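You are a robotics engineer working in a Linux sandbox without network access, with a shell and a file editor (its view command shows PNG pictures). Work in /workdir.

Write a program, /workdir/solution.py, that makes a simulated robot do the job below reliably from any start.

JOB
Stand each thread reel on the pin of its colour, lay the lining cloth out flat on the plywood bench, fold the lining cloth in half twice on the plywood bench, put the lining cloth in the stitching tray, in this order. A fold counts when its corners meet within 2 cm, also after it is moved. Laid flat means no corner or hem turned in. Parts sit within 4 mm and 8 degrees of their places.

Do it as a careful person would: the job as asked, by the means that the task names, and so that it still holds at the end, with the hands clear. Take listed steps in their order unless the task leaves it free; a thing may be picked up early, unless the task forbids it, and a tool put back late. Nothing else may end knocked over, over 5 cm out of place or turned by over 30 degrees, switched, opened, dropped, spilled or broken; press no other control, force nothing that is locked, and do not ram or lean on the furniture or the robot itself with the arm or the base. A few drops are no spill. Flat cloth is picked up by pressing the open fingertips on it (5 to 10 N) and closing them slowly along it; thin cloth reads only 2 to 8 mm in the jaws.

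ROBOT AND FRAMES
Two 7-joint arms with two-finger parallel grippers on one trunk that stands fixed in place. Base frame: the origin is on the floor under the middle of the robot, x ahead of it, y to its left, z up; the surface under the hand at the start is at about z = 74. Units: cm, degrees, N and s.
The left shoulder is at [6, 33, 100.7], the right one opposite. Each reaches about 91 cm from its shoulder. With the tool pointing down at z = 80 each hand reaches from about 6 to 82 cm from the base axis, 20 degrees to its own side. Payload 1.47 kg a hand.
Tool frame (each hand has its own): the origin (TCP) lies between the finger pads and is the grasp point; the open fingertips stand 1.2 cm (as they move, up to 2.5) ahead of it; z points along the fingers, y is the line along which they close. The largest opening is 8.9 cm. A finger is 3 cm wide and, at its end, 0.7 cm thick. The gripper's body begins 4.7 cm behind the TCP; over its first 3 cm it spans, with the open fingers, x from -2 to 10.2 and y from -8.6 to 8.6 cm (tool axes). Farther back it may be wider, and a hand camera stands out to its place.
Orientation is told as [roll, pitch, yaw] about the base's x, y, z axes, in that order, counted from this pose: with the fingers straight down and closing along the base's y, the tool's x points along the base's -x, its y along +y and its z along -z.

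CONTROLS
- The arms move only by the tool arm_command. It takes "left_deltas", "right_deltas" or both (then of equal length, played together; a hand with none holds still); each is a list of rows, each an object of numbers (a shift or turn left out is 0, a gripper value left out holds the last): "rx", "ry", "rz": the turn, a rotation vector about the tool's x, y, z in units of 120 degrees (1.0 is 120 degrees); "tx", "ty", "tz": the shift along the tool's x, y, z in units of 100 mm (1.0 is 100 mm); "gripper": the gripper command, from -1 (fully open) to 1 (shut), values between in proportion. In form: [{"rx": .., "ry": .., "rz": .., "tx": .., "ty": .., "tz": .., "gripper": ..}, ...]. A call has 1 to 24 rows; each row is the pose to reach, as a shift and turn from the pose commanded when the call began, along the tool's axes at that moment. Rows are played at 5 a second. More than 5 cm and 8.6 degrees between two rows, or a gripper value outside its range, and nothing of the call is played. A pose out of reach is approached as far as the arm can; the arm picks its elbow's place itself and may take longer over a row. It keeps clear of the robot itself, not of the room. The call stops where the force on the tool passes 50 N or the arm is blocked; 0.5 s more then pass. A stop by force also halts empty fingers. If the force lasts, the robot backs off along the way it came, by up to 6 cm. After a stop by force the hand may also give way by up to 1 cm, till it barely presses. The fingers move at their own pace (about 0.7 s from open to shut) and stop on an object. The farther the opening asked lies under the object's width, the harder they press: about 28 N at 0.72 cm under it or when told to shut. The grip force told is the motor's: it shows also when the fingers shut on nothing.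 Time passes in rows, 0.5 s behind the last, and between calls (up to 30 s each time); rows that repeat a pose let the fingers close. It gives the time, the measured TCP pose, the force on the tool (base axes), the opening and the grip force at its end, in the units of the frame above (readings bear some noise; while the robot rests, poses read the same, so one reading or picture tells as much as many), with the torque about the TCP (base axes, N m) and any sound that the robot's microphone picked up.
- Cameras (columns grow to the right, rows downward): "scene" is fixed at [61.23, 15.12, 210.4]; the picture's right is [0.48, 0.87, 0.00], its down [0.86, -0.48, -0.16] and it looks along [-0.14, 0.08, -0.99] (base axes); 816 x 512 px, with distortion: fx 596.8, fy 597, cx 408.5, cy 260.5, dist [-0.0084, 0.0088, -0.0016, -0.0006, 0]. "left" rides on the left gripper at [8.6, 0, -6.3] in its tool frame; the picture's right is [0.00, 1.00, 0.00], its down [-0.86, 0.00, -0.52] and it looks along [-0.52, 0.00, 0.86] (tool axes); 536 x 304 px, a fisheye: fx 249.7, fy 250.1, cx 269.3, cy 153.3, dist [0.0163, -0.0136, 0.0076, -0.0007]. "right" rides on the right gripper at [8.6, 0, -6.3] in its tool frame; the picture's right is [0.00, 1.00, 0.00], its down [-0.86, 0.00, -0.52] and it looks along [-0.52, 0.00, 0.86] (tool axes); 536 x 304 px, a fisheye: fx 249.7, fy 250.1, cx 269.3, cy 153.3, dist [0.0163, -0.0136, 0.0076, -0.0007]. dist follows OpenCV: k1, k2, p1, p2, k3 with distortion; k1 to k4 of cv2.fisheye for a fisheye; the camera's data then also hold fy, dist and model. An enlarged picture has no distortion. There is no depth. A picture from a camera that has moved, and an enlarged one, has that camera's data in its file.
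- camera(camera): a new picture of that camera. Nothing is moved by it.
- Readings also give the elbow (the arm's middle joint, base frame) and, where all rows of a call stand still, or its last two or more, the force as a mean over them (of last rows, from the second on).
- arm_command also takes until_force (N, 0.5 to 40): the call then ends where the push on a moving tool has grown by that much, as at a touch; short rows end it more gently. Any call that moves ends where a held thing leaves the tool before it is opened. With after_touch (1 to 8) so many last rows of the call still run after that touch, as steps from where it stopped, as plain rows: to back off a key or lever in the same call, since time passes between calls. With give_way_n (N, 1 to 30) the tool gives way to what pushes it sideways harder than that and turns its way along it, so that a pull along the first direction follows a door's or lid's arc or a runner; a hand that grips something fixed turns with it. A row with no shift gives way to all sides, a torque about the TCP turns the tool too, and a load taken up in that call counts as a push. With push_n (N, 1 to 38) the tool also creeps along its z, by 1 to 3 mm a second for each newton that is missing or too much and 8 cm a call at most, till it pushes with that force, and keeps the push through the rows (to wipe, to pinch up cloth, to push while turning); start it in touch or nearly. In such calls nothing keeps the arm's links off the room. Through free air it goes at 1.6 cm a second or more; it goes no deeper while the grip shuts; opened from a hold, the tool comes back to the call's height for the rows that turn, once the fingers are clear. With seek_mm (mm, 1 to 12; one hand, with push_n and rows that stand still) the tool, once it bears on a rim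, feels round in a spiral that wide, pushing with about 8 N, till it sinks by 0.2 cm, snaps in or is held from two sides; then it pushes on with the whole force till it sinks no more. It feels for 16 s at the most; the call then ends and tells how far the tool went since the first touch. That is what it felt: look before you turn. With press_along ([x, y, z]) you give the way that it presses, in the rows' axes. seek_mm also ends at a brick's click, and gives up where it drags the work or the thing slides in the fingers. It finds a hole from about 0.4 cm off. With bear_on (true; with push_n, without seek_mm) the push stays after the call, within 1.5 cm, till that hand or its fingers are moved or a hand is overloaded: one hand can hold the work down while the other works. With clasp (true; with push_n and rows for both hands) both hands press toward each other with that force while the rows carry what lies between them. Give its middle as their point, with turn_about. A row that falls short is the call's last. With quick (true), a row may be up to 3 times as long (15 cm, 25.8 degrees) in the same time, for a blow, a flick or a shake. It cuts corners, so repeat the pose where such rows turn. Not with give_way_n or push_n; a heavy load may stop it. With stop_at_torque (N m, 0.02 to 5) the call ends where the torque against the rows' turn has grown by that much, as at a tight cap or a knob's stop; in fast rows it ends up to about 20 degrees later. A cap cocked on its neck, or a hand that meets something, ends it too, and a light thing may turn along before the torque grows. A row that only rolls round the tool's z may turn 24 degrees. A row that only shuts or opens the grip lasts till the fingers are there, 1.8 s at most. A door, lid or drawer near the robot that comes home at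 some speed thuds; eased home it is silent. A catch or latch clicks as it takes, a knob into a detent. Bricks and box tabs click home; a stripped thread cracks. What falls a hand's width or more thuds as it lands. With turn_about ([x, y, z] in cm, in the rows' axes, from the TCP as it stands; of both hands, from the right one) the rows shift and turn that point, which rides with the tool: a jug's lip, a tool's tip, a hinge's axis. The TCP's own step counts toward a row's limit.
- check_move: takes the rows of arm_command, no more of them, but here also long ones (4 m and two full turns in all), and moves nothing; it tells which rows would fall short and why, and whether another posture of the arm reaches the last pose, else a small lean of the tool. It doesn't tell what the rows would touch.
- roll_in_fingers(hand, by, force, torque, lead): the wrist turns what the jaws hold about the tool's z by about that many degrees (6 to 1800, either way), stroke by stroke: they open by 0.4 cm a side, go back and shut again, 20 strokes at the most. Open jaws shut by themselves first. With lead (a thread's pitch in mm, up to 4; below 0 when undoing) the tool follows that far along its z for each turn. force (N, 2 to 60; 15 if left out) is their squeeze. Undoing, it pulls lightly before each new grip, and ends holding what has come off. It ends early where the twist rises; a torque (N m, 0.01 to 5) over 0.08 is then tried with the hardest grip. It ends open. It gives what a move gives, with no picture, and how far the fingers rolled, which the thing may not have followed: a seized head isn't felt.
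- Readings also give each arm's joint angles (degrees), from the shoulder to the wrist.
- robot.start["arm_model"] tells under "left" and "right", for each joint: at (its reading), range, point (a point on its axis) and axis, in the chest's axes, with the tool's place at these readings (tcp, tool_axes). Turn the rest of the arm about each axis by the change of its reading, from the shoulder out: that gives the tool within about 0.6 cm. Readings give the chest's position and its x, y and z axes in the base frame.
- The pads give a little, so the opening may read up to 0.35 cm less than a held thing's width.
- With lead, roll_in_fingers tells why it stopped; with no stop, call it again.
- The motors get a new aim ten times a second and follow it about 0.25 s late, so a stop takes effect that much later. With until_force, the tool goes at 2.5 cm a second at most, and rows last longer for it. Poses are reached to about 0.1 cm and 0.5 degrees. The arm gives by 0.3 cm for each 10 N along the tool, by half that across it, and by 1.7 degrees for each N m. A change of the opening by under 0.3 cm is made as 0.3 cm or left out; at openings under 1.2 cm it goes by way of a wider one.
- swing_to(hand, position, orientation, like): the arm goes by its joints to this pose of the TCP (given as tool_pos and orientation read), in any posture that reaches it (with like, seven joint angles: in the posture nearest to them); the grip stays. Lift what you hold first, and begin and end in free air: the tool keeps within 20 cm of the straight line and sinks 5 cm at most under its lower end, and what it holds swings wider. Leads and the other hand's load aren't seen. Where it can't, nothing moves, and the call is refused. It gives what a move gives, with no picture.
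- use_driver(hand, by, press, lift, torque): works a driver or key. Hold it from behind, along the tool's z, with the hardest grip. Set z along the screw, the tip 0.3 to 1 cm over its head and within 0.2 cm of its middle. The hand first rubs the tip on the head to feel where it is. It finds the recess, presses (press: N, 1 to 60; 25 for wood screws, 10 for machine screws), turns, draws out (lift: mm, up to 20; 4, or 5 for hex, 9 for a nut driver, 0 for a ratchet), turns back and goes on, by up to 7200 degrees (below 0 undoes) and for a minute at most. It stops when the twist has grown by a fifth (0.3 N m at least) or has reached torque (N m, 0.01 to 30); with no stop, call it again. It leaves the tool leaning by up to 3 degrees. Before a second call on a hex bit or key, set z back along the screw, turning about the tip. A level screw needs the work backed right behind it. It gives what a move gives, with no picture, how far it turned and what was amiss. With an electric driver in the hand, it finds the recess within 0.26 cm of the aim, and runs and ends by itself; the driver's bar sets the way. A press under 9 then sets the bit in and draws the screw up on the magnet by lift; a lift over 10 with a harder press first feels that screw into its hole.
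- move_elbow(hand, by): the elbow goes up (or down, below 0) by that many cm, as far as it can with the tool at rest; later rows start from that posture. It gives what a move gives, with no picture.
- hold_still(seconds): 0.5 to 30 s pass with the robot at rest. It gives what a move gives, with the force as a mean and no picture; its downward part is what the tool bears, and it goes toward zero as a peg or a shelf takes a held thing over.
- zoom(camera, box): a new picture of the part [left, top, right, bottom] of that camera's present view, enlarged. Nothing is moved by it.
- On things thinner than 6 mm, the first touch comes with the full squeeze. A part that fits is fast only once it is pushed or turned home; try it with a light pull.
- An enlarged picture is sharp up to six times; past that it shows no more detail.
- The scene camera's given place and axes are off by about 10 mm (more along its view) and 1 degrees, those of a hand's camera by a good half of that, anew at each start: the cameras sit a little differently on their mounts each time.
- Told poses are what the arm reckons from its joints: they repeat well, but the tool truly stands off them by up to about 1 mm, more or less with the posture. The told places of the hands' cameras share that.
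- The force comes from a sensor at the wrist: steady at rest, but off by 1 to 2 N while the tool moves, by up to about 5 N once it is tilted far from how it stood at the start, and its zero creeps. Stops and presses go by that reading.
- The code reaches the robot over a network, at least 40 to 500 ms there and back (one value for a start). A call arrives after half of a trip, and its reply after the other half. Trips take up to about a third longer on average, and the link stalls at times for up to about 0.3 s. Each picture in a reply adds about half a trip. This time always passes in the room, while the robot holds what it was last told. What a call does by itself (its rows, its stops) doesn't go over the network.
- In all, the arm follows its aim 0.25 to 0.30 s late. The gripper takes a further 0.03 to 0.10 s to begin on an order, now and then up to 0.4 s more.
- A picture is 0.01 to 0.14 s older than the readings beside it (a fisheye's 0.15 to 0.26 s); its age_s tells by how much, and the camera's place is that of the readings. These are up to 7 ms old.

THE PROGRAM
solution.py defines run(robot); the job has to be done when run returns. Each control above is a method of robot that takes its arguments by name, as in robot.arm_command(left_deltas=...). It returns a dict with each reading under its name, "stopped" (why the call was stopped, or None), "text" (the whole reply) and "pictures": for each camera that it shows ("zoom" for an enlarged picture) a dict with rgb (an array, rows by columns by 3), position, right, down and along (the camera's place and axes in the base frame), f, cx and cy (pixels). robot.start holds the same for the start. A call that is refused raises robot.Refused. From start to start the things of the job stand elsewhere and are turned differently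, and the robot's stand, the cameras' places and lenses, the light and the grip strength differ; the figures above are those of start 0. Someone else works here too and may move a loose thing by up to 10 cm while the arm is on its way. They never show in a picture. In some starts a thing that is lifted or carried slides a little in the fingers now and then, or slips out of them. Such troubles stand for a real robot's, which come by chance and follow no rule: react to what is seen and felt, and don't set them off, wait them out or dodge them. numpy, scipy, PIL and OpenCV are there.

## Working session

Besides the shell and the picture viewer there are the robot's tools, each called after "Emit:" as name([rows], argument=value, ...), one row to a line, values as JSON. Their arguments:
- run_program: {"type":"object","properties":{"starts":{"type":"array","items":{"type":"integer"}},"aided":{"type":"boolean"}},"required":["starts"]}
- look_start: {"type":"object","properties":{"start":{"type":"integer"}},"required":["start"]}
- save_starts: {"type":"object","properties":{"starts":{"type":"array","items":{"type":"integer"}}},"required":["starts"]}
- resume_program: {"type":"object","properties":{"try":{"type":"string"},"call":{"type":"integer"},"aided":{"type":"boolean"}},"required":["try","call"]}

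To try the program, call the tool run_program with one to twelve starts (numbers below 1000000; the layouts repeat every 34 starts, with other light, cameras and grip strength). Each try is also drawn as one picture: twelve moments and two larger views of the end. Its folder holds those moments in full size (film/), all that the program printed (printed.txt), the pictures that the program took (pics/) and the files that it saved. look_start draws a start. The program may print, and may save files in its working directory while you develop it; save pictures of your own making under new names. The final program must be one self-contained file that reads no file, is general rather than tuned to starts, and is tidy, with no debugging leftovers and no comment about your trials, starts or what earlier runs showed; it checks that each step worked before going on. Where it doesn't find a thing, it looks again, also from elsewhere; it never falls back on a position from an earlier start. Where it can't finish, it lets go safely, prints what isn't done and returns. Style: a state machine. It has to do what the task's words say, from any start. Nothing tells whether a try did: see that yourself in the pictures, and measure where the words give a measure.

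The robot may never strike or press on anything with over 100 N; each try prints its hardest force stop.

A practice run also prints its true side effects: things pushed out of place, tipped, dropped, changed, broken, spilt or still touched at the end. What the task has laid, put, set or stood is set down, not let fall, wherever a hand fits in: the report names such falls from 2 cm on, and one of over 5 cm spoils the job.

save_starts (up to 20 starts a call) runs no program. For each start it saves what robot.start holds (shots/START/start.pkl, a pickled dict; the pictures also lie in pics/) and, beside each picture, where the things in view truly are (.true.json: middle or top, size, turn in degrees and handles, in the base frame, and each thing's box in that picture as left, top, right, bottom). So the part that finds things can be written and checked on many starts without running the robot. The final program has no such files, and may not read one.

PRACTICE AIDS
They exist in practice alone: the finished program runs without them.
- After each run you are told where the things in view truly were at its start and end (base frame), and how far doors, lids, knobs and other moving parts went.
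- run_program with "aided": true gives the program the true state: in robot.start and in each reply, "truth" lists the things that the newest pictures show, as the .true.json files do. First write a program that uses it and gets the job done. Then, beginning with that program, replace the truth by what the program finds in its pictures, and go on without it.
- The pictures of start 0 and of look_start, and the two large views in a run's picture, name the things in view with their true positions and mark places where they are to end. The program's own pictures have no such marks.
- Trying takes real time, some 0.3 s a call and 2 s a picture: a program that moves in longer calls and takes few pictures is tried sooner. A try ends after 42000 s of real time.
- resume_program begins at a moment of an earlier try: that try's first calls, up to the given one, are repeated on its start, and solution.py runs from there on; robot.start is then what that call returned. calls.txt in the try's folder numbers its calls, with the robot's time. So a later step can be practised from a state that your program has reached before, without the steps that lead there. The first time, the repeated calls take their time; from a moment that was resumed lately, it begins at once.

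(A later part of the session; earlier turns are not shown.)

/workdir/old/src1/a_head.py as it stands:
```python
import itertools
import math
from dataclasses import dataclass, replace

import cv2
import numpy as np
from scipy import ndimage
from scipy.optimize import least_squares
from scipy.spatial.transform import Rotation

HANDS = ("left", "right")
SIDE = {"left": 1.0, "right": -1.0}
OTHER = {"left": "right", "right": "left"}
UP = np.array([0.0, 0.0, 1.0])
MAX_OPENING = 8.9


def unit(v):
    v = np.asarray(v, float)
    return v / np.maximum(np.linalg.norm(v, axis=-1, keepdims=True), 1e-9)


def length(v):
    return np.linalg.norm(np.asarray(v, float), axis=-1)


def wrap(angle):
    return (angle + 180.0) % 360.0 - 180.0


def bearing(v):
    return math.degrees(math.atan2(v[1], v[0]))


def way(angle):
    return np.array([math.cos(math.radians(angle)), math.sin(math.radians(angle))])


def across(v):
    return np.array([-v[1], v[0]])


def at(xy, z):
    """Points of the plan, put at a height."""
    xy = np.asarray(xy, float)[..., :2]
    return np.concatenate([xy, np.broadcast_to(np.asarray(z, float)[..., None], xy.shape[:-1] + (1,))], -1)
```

```bash
cd /workdir/dev; cat > tr.py <<'EOF'
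import json,glob,sys,numpy as np
np.set_printoptions(precision=1,suppress=True,linewidth=200)
rows=[]
for f in sorted(glob.glob(f'/workdir/runs/{sys.argv[1]}_*/trials.jsonl')):
    for r in map(json.loads,open(f)):
        if 'w' not in r: continue
        for k in(0,1):
            rows.append(dict(r['P'],run=f.split('/')[-2][9:],n=r['n'],k=k,z0=r['before'][k][2]-74.1,w=r['w'][k],held=r['held'][k],err=r.get('err',[None]*2)[k],L=r.get('lean',[0,0])[k],w2=r.get('w2',[0,0])[k]))
print(len(rows))
for d in sorted({r['depth'] for r in rows}):
    R=[r for r in rows if r['depth']==d]; ok=[r for r in R if r['w']>.05]
    print('depth',d,'n',len(R),'held',len(ok),'lost later',sum(1 for r in ok if r['err'] and r['w2']<.05),'w',np.percentile([r['w'] for r in ok],[0,25,50,75,100]).round(2).tolist(),'corner z-tips',np.percentile([r['held'][2] for r in ok],[0,25,50,75,100]))
G=[r for r in rows if r['err'] and r['w2']>.05]
def st(R):
    E=np.array([r['err'] for r in R]).reshape(-1,3)
    if len(E)<2: return '-'
    return f"n{len(E):3d} fwd {np.percentile(E[:,0],[5,25,50,75,95])} lat {np.percentile(E[:,1],[5,50,95])} z {np.percentile(E[:,2],[25,50,75])}"
for key in sorted(rows[0]):
    if key in('depth','inset','stroke','z','slack','open','anchor'):
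        for v in sorted({r[key] for r in G}): print(key,v,st([r for r in G if r[key]==v]))
for lo,hi in((-40,-5),(-5,8),(8,26),(26,60)): print('lean',lo,hi,st([r for r in G if lo<r['L']<=hi]))
for s in(0,1):
  for z in(.35,.8):
    for d in((1.8,2.4),(3,4)): print('stroke',s,'z',z,d,st([r for r in G if r['stroke']==s and r['z']==z and r['depth'] in d]))
EOF
python tr.py 010; grep -B4 'passed its limit' ../runs/010_start17/log.txt | cut -c1-220 | head; python seq.py 010 4 8 16 6 22| cut -c1-700
```

```text
188
depth 1.8 n 34 held 25 lost later 0 w [0.15, 0.15, 0.15, 0.19, 0.24] corner z-tips [-2.2 -0.6  0.8  1.4  2.3]
depth 2.4 n 54 held 35 lost later 0 w [0.07, 0.17, 0.19, 0.21, 0.96] corner z-tips [-1.6 -0.4  1.   1.5  2.5]
depth 3.0 n 66 held 54 lost later 0 w [0.09, 0.16, 0.19, 0.24, 1.28] corner z-tips [-2.5 -0.5 -0.2  0.3  3.7]
depth 4.0 n 34 held 32 lost later 0 w [0.18, 0.19, 0.2, 0.22, 1.09] corner z-tips [-1.3 -0.5 -0.1  0.2  3.4]
anchor -1.0 n 52 fwd [-6.8 -3.9 -0.7  1.   2.4] lat [-0.4  0.5  2.4] z [0.2 0.8 1.2]
anchor 1.0 n 66 fwd [-5.3 -2.3 -0.6  0.7  3.5] lat [-0.7  0.5  2.3] z [0.1 0.5 1.3]
depth 1.8 n 20 fwd [-5.  -0.9  0.   0.8  2.1] lat [-0.2  0.3  3. ] z [0.  0.4 0.9]
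depth 2.4 n 26 fwd [-2.6 -1.2 -0.4  1.1  2.2] lat [-0.4  0.5  2. ] z [0.  0.5 1.6]
depth 3.0 n 42 fwd [-4.6 -2.4 -0.3  1.2  2.7] lat [-0.7  0.7  2.3] z [0.2 0.6 1.1]
depth 4.0 n 30 fwd [-6.8 -5.9 -3.2 -0.7  2.8] lat [-0.4  0.3  2.1] z [0.6 1.1 1.4]
inset 1.3 n 52 fwd [-6.4 -2.  -0.2  0.9  3.1] lat [-0.2  0.4  2.4] z [0.2 0.7 1.1]
inset 2.0 n 66 fwd [-6.  -2.9 -0.8  1.   2.3] lat [-0.7  0.5  2.2] z [0.1 0.8 1.5]
open 2.0 n 72 fwd [-6.  -1.3 -0.   1.1  2.6] lat [-0.4  0.5  2.7] z [0.2 0.8 1.4]
open 4.0 n 46 fwd [-6.6 -4.3 -1.9 -0.   3. ] lat [-0.7  0.4  2. ] z [0.1 0.5 1.1]
slack 0.0 n 68 fwd [-6.6 -3.1 -0.7  1.   2.3] lat [-0.3  0.5  2.4] z [0.2 0.8 1.2]
slack 1.0 n 50 fwd [-6.  -2.5 -0.6  0.7  3.2] lat [-0.7  0.5  2.3] z [0.1 0.7 1.5]
stroke 0.0 n 42 fwd [-6.7 -5.  -2.4 -0.1  2.3] lat [-0.3  0.3  2.2] z [0.3 0.8 1.3]
stroke 1.0 n 76 fwd [-5.3 -1.5  0.   1.1  2.8] lat [-0.6  0.5  2.3] z [0.1 0.7 1.3]
z 0.35 n 64 fwd [-5.5 -2.5 -0.6  1.1  3.1] lat [-0.2  0.5  2.3] z [0.2 0.7 1.2]
z 0.8 n 54 fwd [-6.4 -3.  -0.8  0.7  2.2] lat [-0.7  0.5  2.3] z [0.1 0.7 1.3]
lean -40 -5 -
lean -5 8 n 82 fwd [-6.1 -2.8 -0.6  1.   3.6] lat [-0.7  0.5  2.2] z [0.2 0.8 1.4]
lean 8 26 n 15 fwd [-6.3 -3.6 -0.8  0.7  1.1] lat [-0.4  0.7  2.2] z [0.1 0.4 0.8]
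lean 26 60 n 20 fwd [-6.  -3.1 -0.5  0.8  1.6] lat [0.  0.5 2.6] z [0.2 0.7 1.1]
stroke 0 z 0.35 (1.8, 2.4) n  6 fwd [-3.8 -2.3  0.5  1.6  3.3] lat [0.1 0.6 2.6] z [0.1 0.5 0.8]
stroke 0 z 0.35 (3, 4) n 16 fwd [-6.3 -5.  -2.2 -0.7  0.9] lat [-0.1  0.2  1.8] z [0.6 0.8 1.2]
stroke 0 z 0.8 (1.8, 2.4) n 10 fwd [-5.6 -4.4 -0.7  0.8  3.4] lat [-0.5  0.4  3.2] z [0.2 0.7 1.5]
stroke 0 z 0.8 (3, 4) n 10 fwd [-7.3 -6.1 -3.6 -2.4 -0.3] lat [-0.6  0.2  2.1] z [0.1 0.7 1.3]
stroke 1 z 0.35 (1.8, 2.4) n 16 fwd [-1.6 -1.1 -0.5  0.6  1.5] lat [-0.1  0.4  1.4] z [0.  0.4 1.1]
stroke 1 z 0.35 (3, 4) n 26 fwd [-5.  -2.1  0.5  2.2  3.5] lat [-0.6  0.7  2.3] z [0.2 0.7 1.4]
stroke 1 z 0.8 (1.8, 2.4) n 14 fwd [-1.4 -0.2  0.6  1.   2.1] lat [-0.2  0.5  1.7] z [0.  0.4 1.2]
stroke 1 z 0.8 (3, 4) n 20 fwd [-6.2 -3.1 -1.3  0.6  2.2] lat [-0.7  0.6  2.6] z [0.2 0.9 1.4]
      C 44.3,28.9,74.5 48.7,-7.7,75.2 29.6,-8.5,74.1 27.7,27.7,74.1 0.63 76.0
  #113 [251.2s real 1267 cpu 13] arm_c  L [28.69 24.65 76.87] h93 l[-1. 28.] w4.51 F[-0.5  1.9  6.2] R [30.34 -7.03 76.74] h-87 l[-0. 14.] w4.51 F[-0.3 -0.9  2.4]
      C 44.3,28.9,74.5 48.7,-7.7,75.2 29.6,-8.4,74.1 27.7,27.6,74.1 0.63 76.0
  #114 [254.1s real 1288 cpu 13] arm_c  L [30.36 24.6  76.96] h93 l[-2. 28.] w0.18 F[-0.1  0.3  0.7] R [31.99 -6.88 76.77] h-87 l[-1. 14.] w0.18 F[-0.1 -0.2  0.9]
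        stopped in row 12 (right hand): the force on the tool passed its limit at 50 N (the readings are from after the stop); the commanded pose is now the measured one
      C 44.0,28.6,74.5 47.9,-8.0,75.2 32.0,-8.7,74.0 30.2,26.9,74.1 0.58 76.5
SETBACK stopped in row 12 (right hand): the force on the tool passed its limit at 50 N (the readings are from after the stop); the commanded pose is now the measured one
010_start4 survey | bla:l0#21 set_down | whi:l0#31 set_down 
   CLOTH#41[64s/185] <#44 a429 u9.2 fN o0.28> lift <#58 a1560 u2.8 fN o0.95> lift <#73 a1464 u1.5 fN o0.9> lift <#88 a1618 u0.7 f0 o1.0> fold !#90(no route) recover <#94 a1618 u0.7 f0 o1.0> fold !#96(no route) recover <#100 a1618 u0.7 f0 o1.0> fold !#102(no route) recover <#106 a1618 u0.7 f0 o1.0> fold !#108(no route) recover <#112 a1618 u0.7 f0 o1.0> fold !#114(no route) recover <#118 a1618 u0.7 f0 o1.0> fold !#120(no route) recover <#124 a1618 u0.7 f0 o1.0> fold !#126(no route) recover <#130 a1618 u0.7 f0 o1.0> fold !#132(no route) recover <#136 a1618 u0.7 f0 o1.0> fold !#138(no route) recover <#142 a1618 u0.7 f0 o1.0> fold !#144(no route) recover <#148 a1618 u0.7 f0 o1.0> fold !#150(no ro

010_start6 survey | bla:l0#19 set_down | whi:l0#30 set_down | blu:l0#42 set_down 
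   CLOTH#53[98s/295] <#57 a459 u5.9 fN o0.3> lift <#71 a783 u6.3 fN o0.49> lift <#86 a1070 u2.1 fN o0.67> lift <#101 a1576 u1.9 f0 o0.98> fold !#139(anded pose is now the measured one) recover <#147 a769 u0.7 fN o0.48> lift <#161 a1603 u0.6 f0 o0.99> fold <#215 a681 u1.1 fN o0.43> lift WATCHDOG [552s/3030]

010_start8 survey | bla:l0#19 set_down | whi:l0#30 set_down 
   CLOTH#40[73s/205] <#44 a374 u9.6 fN o0.25> lift <#58 a1338 u0.9 fN o0.83> lift <#73 a1493 u0.8 f0 o0.92> fold !#107(anded pose is now the measured one) recover <#115 a1162 u2.7 fN o0.73> lift <#129 a1412 u0.8 fN o0.87> lift <#143 a1420 u1.3 fN o0.87> lift <#157 a1486 u1.8 f0 o0.92> fold !#159(no route) recover <#163 a1487 u1.7 f0 o0.92> fold !#165(no route) recover <#169 a1487 u1.9 f0 o0.92> fold !#171(no route) recover <#175 a1487 u1.9 f0 o0.92> fold !#177(no route) recover <#181 a1487 u1.9 f0 o0.92> fold !#183(no route) recover <#187 a1487 u1.8 f0 o0.92> fold !#189(no route) recover <#193 a1487 u1.8 f0 o0.92> fold !#195(no route) recover <#199 a1487 u1.9 f0 o0.92> fold !#201(no route) r

010_start16 survey | bla:l15#21 set_down | whi:l15#32 !#38(e white reel is not in the fingers) recover find | whi:l15#45 set_down | blu:l15#56 set_down 
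   CLOTH#68[108s/323] <#72 a399 u7.6 fN o0.26> lift <#87 a587 u9.4 fN o0.38> lift <#102 a1146 u9.8 fN o0.7> lift <#117 a1351 u2.5 fN o0.83> lift <#132 a1601 u1.0 f0 o0.98> fold !#134(no route) recover <#138 a1601 u1.0 f0 o0.98> fold !#147(no route) recover <#154 a1556 u1.5 f0 o0.95> fold !#156(no route) recover <#160 a1556 u1.5 f0 o0.95> fold !#168(anded pose is now the measured one) recover <#175 a1544 u1.6 f0 o0.94> fold !#177(no route) recover <#181 a1544 u1.6 f0 o0.94> fold !#183(no route) recover <#187 a1544 u1.6 f0 o0.94> fold !#189(no route) recover <#193 a1544 u1.6 f0 o0.94> fold !#195(no route) recover <#199 a1544 u1.6 f0 o0.94> fold !#201(no route) recover <#205 a1544 u1.6 f0 o0.94

010_start22 survey | bla:l0#19 set_down 
   CLOTH#29[46s/128] <#32 a343 u11.3 fN o0.23> lift <#47 a830 u9.0 fN o0.51> lift <#61 a1403 u0.6 fN o0.86> lift <#75 a1613 u0.7 f0 o1.0> fold !#91(anded pose is now the measured one) recover <#99 a1572 u0.8 f0 o0.97> fold !#134(anded pose is now the measured one) recover <#140 a776 u0.9 fN o0.48> lift <#154 a1088 u0.8 fN o0.67> lift <#168 a1633 u1.4 f0 o1.0> fold !#198(anded pose is now the measured one) recover <#204 a667 u0.7 fN o0.4> lift WATCHDOG [512s/3044]
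```

```bash
cd /workdir/dev; cat > t1.py <<'EOF'
import json,glob,sys,numpy as np
for f in sorted(glob.glob(f'/workdir/runs/010_*/trials.jsonl')):
    print(f.split('/')[-2])
    for r in map(json.loads,open(f)):
        if 'w' not in r: continue
        P=r['P']; s=f"{r['n']} d{P['depth']} i{P['inset']} s{P['stroke']:.0f} z{P['z']} o{P['open']:.0f} a{P['anchor']:.0f} sl{P['slack']:.0f}"
        for k in(0,1):
            s+=f" | z0 {r['before'][k][2]-74.1:.1f} w{r['w'][k]} h{r['held'][k][2]:.1f}"
            if 'down' in r: s+=f" dn{r['down'][k][2]:.1f} L{r['lean'][k]:.0f}"
            if 'err' in r: s+=' E '+' '.join(f'{x:.1f}' for x in r['err'][k])
        print(s)
EOF
python t1.py; grep -h 'stopped in' ../runs/010_*/log.txt | sed 's/[0-9]\+/N/g' | cut -c1-150 | sort | uniq -c
```

```text
010_start1
85 d3.0 i2.0 s1 z0.35 o4 a-1 sl0 | z0 0.1 w0.0 h-1.7 | z0 0.0 w0.18 h-1.0
93 d1.8 i1.3 s1 z0.8 o2 a-1 sl1 | z0 0.0 w0.0 h-1.6 | z0 0.0 w0.0 h-2.2
102 d4.0 i1.3 s1 z0.8 o2 a-1 sl0 | z0 0.0 w0.18 h-0.0 dn-0.0 L35 E -0.9 0.4 1.1 | z0 0.0 w0.18 h-0.7 dn-0.0 L35 E 0.1 2.5 3.8
112 d2.4 i2.0 s1 z0.35 o2 a1 sl1 | z0 1.1 w0.18 h0.7 dn0.7 L-1 E -1.2 1.1 2.7 | z0 0.0 w0.22 h-0.1 dn-0.1 L-0 E -2.3 2.3 1.8
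121 d1.8 i1.3 s1 z0.8 o2 a-1 sl0 | z0 2.7 w0.15 h1.0 dn0.9 L0 E 0.1 0.1 1.1 | z0 1.8 w0.22 h-1.1 dn-1.3 L35 E -0.3 1.5 0.1
130 d4.0 i2.0 s1 z0.35 o2 a-1 sl0 | z0 1.1 w0.22 h1.0 dn0.9 L0 E -0.8 2.2 2.7 | z0 0.1 w0.3 h-0.0 dn-0.1 L0 E 2.2 1.2 1.5
139 d1.8 i1.3 s0 z0.35 o2 a-1 sl0 | z0 2.7 w0.18 h-0.4 dn-0.5 L0 E 1.8 0.8 0.0 | z0 1.5 w0.15 h1.2 dn1.0 L35 E -0.0 3.0 0.9
147 d2.4 i1.3 s1 z0.8 o2 a-1 sl0 | z0 0.0 w0.0 h-2.2 | z0 0.9 w0.18 h0.1
156 d3.0 i2.0 s1 z0.8 o2 a-1 sl0 | z0 0.0 w0.15 h-2.1 dn-1.2 L-0 E 1.5 1.7 0.8 | z0 0.3 w0.18 h0.1 dn0.1 L13 E -2.7 0.7 0.9
165 d3.0 i1.3 s1 z0.35 o4 a1 sl1 | z0 0.8 w0.15 h-0.6 dn-0.7 L0 E 3.6 2.3 0.9 | z0 0.9 w0.22 h1.5 dn1.3 L35 E 1.3 2.0 0.2
173 d1.8 i2.0 s1 z0.8 o4 a-1 sl0 | z0 0.9 w0.0 h-1.4 | z0 0.2 w0.22 h-0.1
010_start10
65 d3.0 i1.3 s1 z0.8 o2 a-1 sl0 | z0 0.1 w0.0 h-1.3 | z0 0.1 w0.19 h-0.5
69 d2.4 i1.3 s1 z0.8 o4 a1 sl1 | z0 0.4 w0.0 h-0.7 | z0 0.0 w0.19 h-0.4
90 d2.4 i1.3 s0 z0.8 o4 a1 sl0 | z0 1.0 w0.0 h-0.8 | z0 0.0 w0.19 h-0.1
116 d3.0 i2.0 s1 z0.8 o2 a-1 sl0 | z0 0.7 w0.19 h1.3 dn1.3 L18 E -0.8 3.3 1.8 | z0 0.0 w0.15 h-0.1 dn-0.1 L18 E -8.1 1.6 0.2
125 d3.0 i1.3 s1 z0.35 o2 a-1 sl0 | z0 0.0 w0.25 h0.0 dn0.0 L0 E -1.1 0.0 0.8 | z0 0.8 w0.19 h0.4 dn0.3 L-0 E 1.1 0.8 0.0
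130 d1.8 i2.0 s0 z0.35 o2 a-1 sl0 | z0 0.8 w0.15 h1.7 dn1.6 L-0 E 1.0 0.1 0.0 | z0 0.0 w0.15 h1.6 dn1.5 L-0 E 3.8 0.3 0.4
138 d3.0 i2.0 s1 z0.8 o4 a-1 sl1 | z0 0.0 w0.0 h-1.8 | z0 0.4 w0.15 h-1.0
142 d1.8 i2.0 s1 z0.35 o4 a-1 sl0 | z0 0.0 w0.15 h0.1 | z0 0.5 w0.0 h-1.1
150 d4.0 i1.3 s1 z0.8 o2 a1 sl1 | z0 0.0 w0.0 h-2.1 | z0 0.6 w0.19 h0.3
180 d3.0 i2.0 s0 z0.35 o4 a1 sl0 | z0 1.0 w0.12 h-0.6 dn-0.1 L0 E -2.9 -0.2 0.4 | z0 0.0 w1.05 h-0.3 dn0.0 L0 E -0.7 1.9 1.6
189 d3.0 i1.3 s1 z0.35 o2 a-1 sl1 | z0 0.0 w0.19 h-1.6 dn-0.7 L-0 E 2.7 0.4 1.4 | z0 0.3 w0.25 h0.2 dn0.3 L0 E 2.5 0.8 0.8
194 d2.4 i2.0 s1 z0.8 o2 a1 sl0 | z0 1.4 w0.19 h0.8 dn0.8 L-0 E 2.1 0.4 0.0 | z0 0.8 w0.15 h1.6 dn1.6 L0 E 0.5 0.0 0.3
199 d4.0 i1.3 s0 z0.35 o4 a1 sl1 | z0 0.0 w0.19 h-0.5 dn-0.4 L0 E -0.2 0.2 1.3 | z0 0.3 w0.19 h0.6 dn0.6 L-0 E -0.9 0.1 1.1
204 d1.8 i2.0 s1 z0.35 o2 a1 sl1 | z0 1.3 w0.15 h1.1 dn1.1 L0 E 0.6 0.2 0.0 | z0 1.1 w0.15 h0.8 dn0.8 L-0 E 0.3 0.3 0.4
213 d3.0 i1.3 s1 z0.8 o2 a-1 sl0 | z0 0.0 w0.19 h-0.7 dn-0.5 L17 E 1.1 0.3 1.1 | z0 0.4 w0.15 h0.5 dn0.5 L-0 E 1.0 0.6 0.5
218 d2.4 i2.0 s0 z0.8 o4 a1 sl0 | z0 1.1 w0.19 h1.7 dn1.7 L-0 E 1.1 0.4 0.0 | z0 0.5 w0.19 h1.3 dn1.0 L35 E 2.3 0.4 0.4
227 d3.0 i2.0 s1 z0.8 o2 a-1 sl0 | z0 0.0 w0.25 h-0.1 dn-0.0 L0 E -3.9 -0.5 0.1 | z0 0.4 w0.25 h1.6 dn1.7 L-0 E 2.2 1.9 2.1
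010_start13
69 d2.4 i1.3 s1 z0.8 o4 a-1 sl0 | z0 0.2 w0.04 h-1.6 | z0 0.1 w0.0 h-1.6
73 d2.4 i2.0 s1 z0.35 o4 a1 sl1 | z0 0.2 w0.0 h-1.4 | z0 0.2 w0.0 h-1.5
81 d3.0 i2.0 s0 z0.35 o2 a-1 sl1 | z0 0.4 w0.0 h-1.4 | z0 0.2 w0.09 h-0.7
90 d3.0 i1.3 s1 z0.35 o2 a1 sl1 | z0 0.0 w0.2 h-0.5 dn-0.5 L-1 E 1.4 3.5 0.7 | z0 0.0 w1.28 h0.6 dn2.6 L0 E 3.6 -2.6 0.1
95 d4.0 i2.0 s0 z0.35 o4 a1 sl0 | z0 0.7 w0.24 h3.1 dn3.1 L0 E -3.2 0.8 4.7 | z0 0.1 w0.2 h-0.2 dn-0.2 L0 E -4.9 0.9 0.9
010_start16
147 d3.0 i2.0 s0 z0.35 o4 a-1 sl1 | z0 0.0 w0.16 h0.4 | z0 0.5 w0.0 h-0.5
232 d1.8 i2.0 s0 z0.8 o4 a1 sl0 | z0 0.0 w0.16 h-1.0 | z0 1.1 w0.0 h-0.7
350 d1.8 i2.0 s1 z0.8 o2 a-1 sl1 | z0 0.0 w0.19 h-2.2 | z0 1.1 w0.0 h-0.8
397 d2.4 i2.0 s0 z0.8 o2 a1 sl1 | z0 0.0 w0.19 h-0.6 dn-0.3 L0 E -1.2 0.2 1.7 | z0 1.1 w0.24 h1.6 dn1.6 L-0 E -2.7 1.1 2.0
010_start17
98 d1.8 i1.3 s1 z0.8 o2 a1 sl1 | z0 0.0 w0.0 h-1.7 | z0 0.0 w0.0 h-2.1
107 d4.0 i1.3 s0 z0.35 o4 a-1 sl0 | z0 0.0 w0.18 h0.1 dn0.1 L-0 E -4.3 0.0 0.4 | z0 0.0 w0.18 h0.1 dn0.1 L-0 E -6.8 0.2 1.1
149 d4.0 i2.0 s0 z0.8 o2 a1 sl1 | z0 0.0 w0.18 h0.1 dn0.2 L35 E -6.0 0.2 0.3 | z0 0.1 w0.18 h-1.1 dn-1.0 L35 E -6.1 0.2 0.2
159 d3.0 i1.3 s1 z0.35 o4 a-1 sl0 | z0 0.0 w0.22 h-0.4 dn-0.3 L18 E -4.4 0.7 0.1 | z0 0.0 w0.18 h-0.1 dn-0.1 L-0 E -0.7 0.8 1.4
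168 d2.4 i1.3 s1 z0.8 o2 a1 sl0 | z0 0.1 w0.15 h1.1 dn1.1 L-18 E -0.8 -0.6 0.0 | z0 1.4 w0.18 h1.0 dn0.8 L35 E 1.1 0.6 0.0
177 d2.4 i1.3 s1 z0.8 o4 a1 sl1 | z0 0.0 w0.18 h0.9 dn0.9 L18 E 0.6 1.8 0.4 | z0 0.0 w0.18 h-1.4 dn-0.7 L0 E -1.8 1.4 0.0
181 d2.4 i2.0 s1 z0.8 o4 a1 sl1 | z0 0.4 w0.0 h-1.8 | z0 0.0 w0.15 h-0.5
186 d2.4 i2.0 s0 z0.8 o4 a1 sl1 | z0 0.6 w0.22 h2.3 dn2.3 L-0 E 4.3 2.1 0.0 | z0 0.0 w0.22 h1.3 dn1.2 L-0 E -0.0 0.1 2.9
010_start20
76 d2.4 i1.3 s1 z0.35 o2 a-1 sl1 | z0 0.3 w0.05 h-1.4 | z0 0.0 w0.0 h-1.8
84 d3.0 i2.0 s1 z0.35 o4 a1 sl0 | z0 0.3 w0.0 h-1.5 | z0 0.0 w0.0 h-1.7
92 d3.0 i2.0 s1 z0.8 o4 a-1 sl0 | z0 0.2 w0.0 h-1.6 | z0 0.0 w0.23 h-0.2
101 d3.0 i1.3 s1 z0.35 o4 a1 sl0 | z0 0.0 w0.21 h-0.4 dn-0.3 L-0 E -2.4 0.3 0.3 | z0 0.0 w0.21 h3.7 dn3.6 L-0 E 0.1 -0.4 0.2
105 d2.4 i2.0 s1 z0.8 o4 a-1 sl0 | z0 0.3 w0.23 h2.1 | z0 0.2 w0.0 h-1.4
110 d3.0 i1.3 s1 z0.35 o2 a1 sl0 | z0 1.7 w0.36 h2.1 dn2.1 L0 E -0.1 0.2 3.8 | z0 0.2 w0.16 h-0.1 dn0.0 L-0 E 0.4 0.4 0.0
115 d4.0 i1.3 s1 z0.8 o2 a1 sl0 | z0 3.8 w0.68 h3.4 dn3.4 L-0 E 3.9 1.7 1.2 | z0 0.0 w0.23 h-0.1 dn-0.2 L0 E -1.7 0.6 1.3
120 d4.0 i2.0 s1 z0.8 o4 a1 sl1 | z0 1.2 w0.29 h-1.3 dn-0.9 L0 E -3.2 -0.7 0.1 | z0 1.3 w1.09 h2.9 dn2.9 L0 E -5.8 1.9 0.6
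165 d3.0 i2.0 s0 z0.35 o2 a-1 sl1 | z0 0.0 w0.21 h-0.1 dn0.0 L35 E -1.3 1.5 1.5 | z0 0.2 w0.16 h-0.7 dn-0.3 L18 E 1.2 1.8 0.8
174 d1.8 i2.0 s1 z0.35 o4 a1 sl0 | z0 0.7 w0.16 h1.4 dn1.3 L12 E 0.8 0.8 0.4 | z0 0.1 w0.16 h1.2 dn1.0 L7 E -0.9 -0.2 0.0
183 d4.0 i2.0 s1 z0.35 o2 a1 sl1 | z0 0.4 w0.23 h0.1 dn0.1 L0 E -2.8 0.8 2.1 | z0 0.0 w0.21 h-0.1 dn-0.1 L35 E -4.6 0.5 0.1
010_start22
84 d3.0 i2.0 s0 z0.8 o4 a1 sl1 | z0 0.0 w0.15 h-0.3 | z0 0.0 w0.0 h-1.7
109 d2.4 i2.0 s1 z0.35 o2 a-1 sl1 | z0 0.0 w0.2 h-0.5 dn-0.4 L35 E 1.6 0.7 1.2 | z0 0.0 w0.2 h-0.3 dn-0.2 L35 E 1.2 0.5 1.1
118 d3.0 i2.0 s1 z0.8 o4 a-1 sl0 | z0 0.0 w0.2 h-0.4 dn-0.4 L0 E -3.1 -0.0 0.2 | z0 0.0 w0.2 h-0.2 dn-0.0 L0 E -2.4 -0.3 0.1
127 d2.4 i2.0 s1 z0.35 o2 a1 sl0 | z0 0.2 w0.24 h1.5 dn1.5 L0 E 1.5 0.4 0.0 | z0 0.1 w0.28 h2.5 dn2.1 L35 E -1.3 0.1 0.7
178 d4.0 i2.0 s1 z0.8 o4 a-1 sl1 | z0 0.0 w0.2 h-1.2 dn-0.6 L0 E -6.1 -1.3 0.1 | z0 0.3 w0.2 h0.3 dn0.2 L-0 E -2.0 1.5 2.1
187 d1.8 i1.3 s1 z0.35 o4 a1 sl1 | z0 0.4 w0.15 h-0.6 dn-0.6 L12 E -1.0 -0.0 0.0 | z0 0.9 w0.15 h1.5 dn1.6 L0 E -0.5 -0.1 0.0
191 d2.4 i2.0 s0 z0.35 o2 a-1 sl0 | z0 0.0 w0.24 h-0.0 | z0 0.0 w0.0 h-1.8
010_start3
97 d2.4 i2.0 s0 z0.8 o4 a-1 sl0 | z0 0.0 w0.0 h-1.7 | z0 0.0 w0.0 h-1.7
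105 d3.0 i1.3 s1 z0.35 o4 a-1 sl1 | z0 0.0 w0.0 h-1.8 | z0 0.0 w0.24 h-0.2
114 d3.0 i1.3 s1 z0.8 o2 a1 sl1 | z0 0.0 w0.24 h-0.4 dn-0.5 L0 E 0.5 0.5 0.6 | z0 0.0 w0.24 h-0.1 dn-0.1 L-0 E 0.4 0.5 1.6
119 d2.4 i2.0 s1 z0.35 o2 a1 sl1 | z0 0.9 w0.15 h1.7 dn1.6 L23 E -0.6 0.4 0.2 | z0 0.0 w0.2 h-1.5 dn-0.6 L7 E -1.4 0.7 1.6
128 d2.4 i2.0 s1 z0.8 o2 a1 sl1 | z0 0.2 w0.15 h1.1 dn1.1 L-0 E 1.0 1.7 1.6 | z0 1.6 w0.2 h1.4 dn1.3 L0 E -1.2 0.7 2.2
133 d1.8 i1.3 s0 z0.35 o4 a-1 sl0 | z0 1.6 w0.15 h-0.9 dn-0.9 L-0 E -4.1 1.4 0.6 | z0 2.2 w0.2 h1.7 dn1.7 L0 E -3.1 0.5 2.4
142 d3.0 i1.3 s0 z0.35 o4 a1 sl0 | z0 0.6 w0.29 h0.1 dn0.0 L0 E -1.4 0.8 0.4 | z0 2.4 w0.24 h1.5 dn1.2 L35 E -5.4 0.5 0.6
216 d4.0 i1.3 s0 z0.35 o2 a-1 sl0 | z0 0.0 w0.2 h-0.0 dn-0.0 L0 E -6.1 -0.1 0.8 | z0 0.0 w0.2 h-0.7 dn-0.6 L0 E -6.2 0.3 0.6
010_start4
010_start5
55 d2.4 i1.3 s1 z0.35 o4 a-1 sl0 | z0 0.0 w0.96 h-1.0 | z0 0.0 w0.0 h-1.6
60 d3.0 i1.3 s1 z0.35 o2 a1 sl0 | z0 0.0 w0.15 h-0.5 dn-0.8 L0 E 0.8 1.2 0.4 | z0 0.0 w0.19 h-0.4 dn-0.3 L0 E 2.3 0.7 2.5
65 d3.0 i2.0 s0 z0.8 o4 a1 sl0 | z0 0.0 w0.93 h-0.6 dn-0.2 L18 E -4.6 1.6 0.0 | z0 0.0 w0.28 h-0.1 dn-0.7 L14 E -2.4 -1.2 0.1
128 d1.8 i1.3 s1 z0.8 o2 a-1 sl0 | z0 0.0 w0.0 h-1.7 | z0 0.0 w0.15 h-1.4
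132 d3.0 i2.0 s1 z0.8 o2 a1 sl0 | z0 0.0 w0.25 h-0.2 | z0 0.0 w0.12 h-1.4
165 d4.0 i2.0 s1 z0.35 o2 a1 sl1 | z0 0.0 w0.19 h-0.4 | z0 0.0 w0.0 h-2.7
170 d4.0 i1.3 s1 z0.35 o4 a-1 sl1 | z0 0.1 w0.19 h-0.5 dn-0.3 L18 E -5.5 0.2 0.7 | z0 0.0 w0.19 h-0.6 dn-0.5 L35 E -5.2 0.2 0.5
180 d2.4 i2.0 s1 z0.35 o2 a1 sl1 | z0 0.2 w0.15 h1.7 dn1.7 L-0 E -0.7 0.3 0.8 | z0 0.0 w0.09 h-0.6 dn-0.8 L-0 E -0.5 0.5 0.0
189 d4.0 i1.3 s0 z0.8 o4 a-1 sl0 | z0 0.8 w0.19 h1.7 dn1.7 L-0 E -7.6 2.0 1.2 | z0 0.0 w0.19 h-0.2 dn-0.1 L0 E -6.8 0.2 5.7
010_start6
111 d2.4 i2.0 s0 z0.8 o2 a-1 sl1 | z0 0.0 w0.07 h-1.6 dn-0.6 L0 E -5.9 0.7 0.1 | z0 2.4 w0.2 h2.4 dn2.4 L0 E -0.3 -0.7 0.5
119 d2.4 i2.0 s1 z0.35 o4 a1 sl1 | z0 0.6 w0.17 h1.1 | z0 0.5 w0.0 h-1.8
123 d2.4 i1.3 s1 z0.35 o4 a-1 sl0 | z0 1.4 w0.17 h1.4 | z0 0.0 w0.0 h-1.6
128 d3.0 i1.3 s0 z0.35 o2 a-1 sl0 | z0 1.2 w0.17 h1.1 dn1.1 L17 E -0.6 0.1 0.1 | z0 0.2 w0.2 h-0.2 dn-0.4 L13 E 0.8 0.1 0.8
132 d3.0 i2.0 s0 z0.8 o4 a-1 sl1 | z0 0.1 w0.0 h-1.6 | z0 0.8 w0.17 h1.8
136 d3.0 i2.0 s0 z0.8 o2 a-1 sl0 | z0 0.2 w0.0 h-1.7 | z0 1.0 w0.17 h1.9
170 d2.4 i1.3 s1 z0.8 o2 a-1 sl1 | z0 0.0 w0.0 h-1.7 | z0 0.3 w0.03 h-1.4
180 d4.0 i2.0 s0 z0.8 o4 a1 sl0 | z0 0.0 w0.2 h-0.0 dn-0.0 L35 E -0.1 0.0 1.3 | z0 0.3 w0.2 h-0.4 dn-0.2 L35 E -0.6 0.2 1.0
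190 d4.0 i2.0 s1 z0.35 o4 a1 sl0 | z0 0.6 w0.24 h-0.5 dn-0.4 L0 E 3.2 1.4 1.4 | z0 0.0 w0.2 h-0.1 dn-0.0 L-0 E 0.7 0.6 0.8
199 d3.0 i2.0 s0 z0.8 o2 a-1 sl1 | z0 1.4 w0.14 h-0.5 dn0.9 L0 E -2.4 2.2 0.0 | z0 0.8 w0.17 h1.4 dn1.2 L35 E -2.5 1.5 6.4
208 d1.8 i2.0 s0 z0.8 o2 a1 sl0 | z0 0.0 w0.17 h2.3 dn2.3 L-0 E -5.2 4.0 0.8 | z0 6.4 w0.2 h0.8 dn0.8 L0 E -5.0 -0.3 1.0
010_start8
82 d3.0 i2.0 s1 z0.35 o4 a1 sl1 | z0 0.0 w0.15 h-2.5 dn-1.3 L0 E 2.2 1.7 0.6 | z0 0.0 w0.24 h-1.0 dn-0.3 L0 E -3.9 -0.7 0.4
91 d1.8 i2.0 s1 z0.8 o2 a-1 sl0 | z0 1.2 w0.15 h-0.9 dn-0.2 L0 E 0.9 0.5 0.8 | z0 0.0 w0.24 h-0.0 dn0.1 L-0 E 2.0 0.2 1.3
100 d1.8 i1.3 s1 z0.8 o2 a-1 sl1 | z0 0.8 w0.21 h0.7 dn0.7 L0 E -0.2 0.3 1.2 | z0 1.3 w0.15 h1.9 dn1.6 L35 E 0.7 0.0 0.0
     58         stopped in row N (left hand): the force on the tool changed by as much as was asked; the commanded pose now lies on the row's line, as far alo
      8         stopped in row N (left hand): the held thing left the tool; the commanded pose is now the measured one
     24         stopped in row N (right hand): the force on the tool changed by as much as was asked; the commanded pose now lies on the row's line, as far al
      1         stopped in row N (right hand): the force on the tool passed its limit at N N (the readings are from after the stop); the commanded pose is now
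      6         stopped in row N (right hand): the held thing left the tool; the commanded pose is now the measured one
      7 SETBACK stopped in row N (left hand): the held thing left the tool; the commanded pose is now the measured one
      1 SETBACK stopped in row N (right hand): the force on the tool passed its limit at N N (the readings are from after the stop); the commanded pose is now
      6 SETBACK stopped in row N (right hand): the held thing left the tool; the commanded pose is now the measured one
```

```bash
cd /workdir && ls && wc -l src/* exp/* && cat build.sh && cat src/a_head.py
```

```text
__pycache__
build.sh
dev
exp
old
pics
runs
shots
solution.py
src
start0
tmp
    71 src/a_head.py
   222 src/b_arm.py
   272 src/c_body.py
   143 src/d_view.py
   232 src/e_find.py
   132 src/e_outline.py
   238 src/f_world.py
   384 src/g_reels.py
   385 src/h_cloth.py
    38 src/z_main.py
    79 exp/dbg.py
    33 exp/e1.py
    31 exp/e2.py
    98 exp/e3.py
    18 exp/quick.py
     5 exp/reelonly.py
    12 exp/x1.py
    76 exp/x2.py
  2469 total
#!/bin/bash
cd /workdir; cat src/*.py "$@" > solution.py; python -c "import ast;ast.parse(open('/workdir/solution.py').read())"
import itertools
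import math
from collections import Counter
from contextlib import suppress
from dataclasses import dataclass, replace
from functools import cached_property

import cv2
import numpy as np
from scipy import ndimage
from scipy.optimize import least_squares
from scipy.spatial.transform import Rotation

HANDS = ("left", "right")
SIDE = {"left": 1.0, "right": -1.0}
OTHER = {"left": "right", "right": "left"}
UP = np.array([0.0, 0.0, 1.0])
MAX_OPENING = 8.9

# Sizes of the things of the job, in cm.
BENCH_Z, BENCH_DEPTH, BENCH_WIDTH = 74.0, 79.0, 116.5
BOARD_HALF, BOARD_THICKNESS = (15.0, 4.0), 0.9
REEL_RADIUS, REEL_HEIGHT, BORE_RADIUS = 1.5, 5.6, 0.46
TRAY_HALF, TRAY_RIM_Z, TRAY_FLOOR_Z = (14.0, 19.0), 77.5, 74.5
TRAY_BAY, TRAY_BAY_HALF = (0.0, -3.5), (13.0, 14.5)
PIN_ROW, PIN_SPACING, PIN_TOP_Z = 14.7, 5.4, 79.5
DISC_RADIUS, DISC_Z = 2.2, 76.0
SEATED_TOP_Z = DISC_Z + REEL_HEIGHT
CLOTH_SIDES, CLOTH_THICKNESS = (37.1, 43.0), 0.2
COLOURS = ("pink", "black", "white", "blue", "yellow")


def unit(v):
    v = np.asarray(v, float)
    return v / np.maximum(np.linalg.norm(v, axis=-1, keepdims=True), 1e-9)


def length(v):
    return np.linalg.norm(np.asarray(v, float), axis=-1)


def wrap(angle):
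    return (angle + 180.0) % 360.0 - 180.0


def bearing(v):
    return math.degrees(math.atan2(v[1], v[0]))


def way(angle):
    return np.array([math.cos(math.radians(angle)), math.sin(math.radians(angle))])


def across(v):
    return np.array([-v[1], v[0]])


def at(xy, z):
    """Points of the plan, put at a height."""
    xy = np.asarray(xy, float)[..., :2]
    return np.concatenate([xy, np.broadcast_to(np.asarray(z, float)[..., None], xy.shape[:-1] + (1,))], -1)


def turning(vector):
    """The matrix of a rotation vector in degrees."""
    return cv2.Rodrigues(np.radians(np.asarray(vector, float)))[0]


def spokes(count):
    angles = np.arange(count) * 2 * np.pi / count
    return np.column_stack([np.cos(angles), np.sin(angles)])
```

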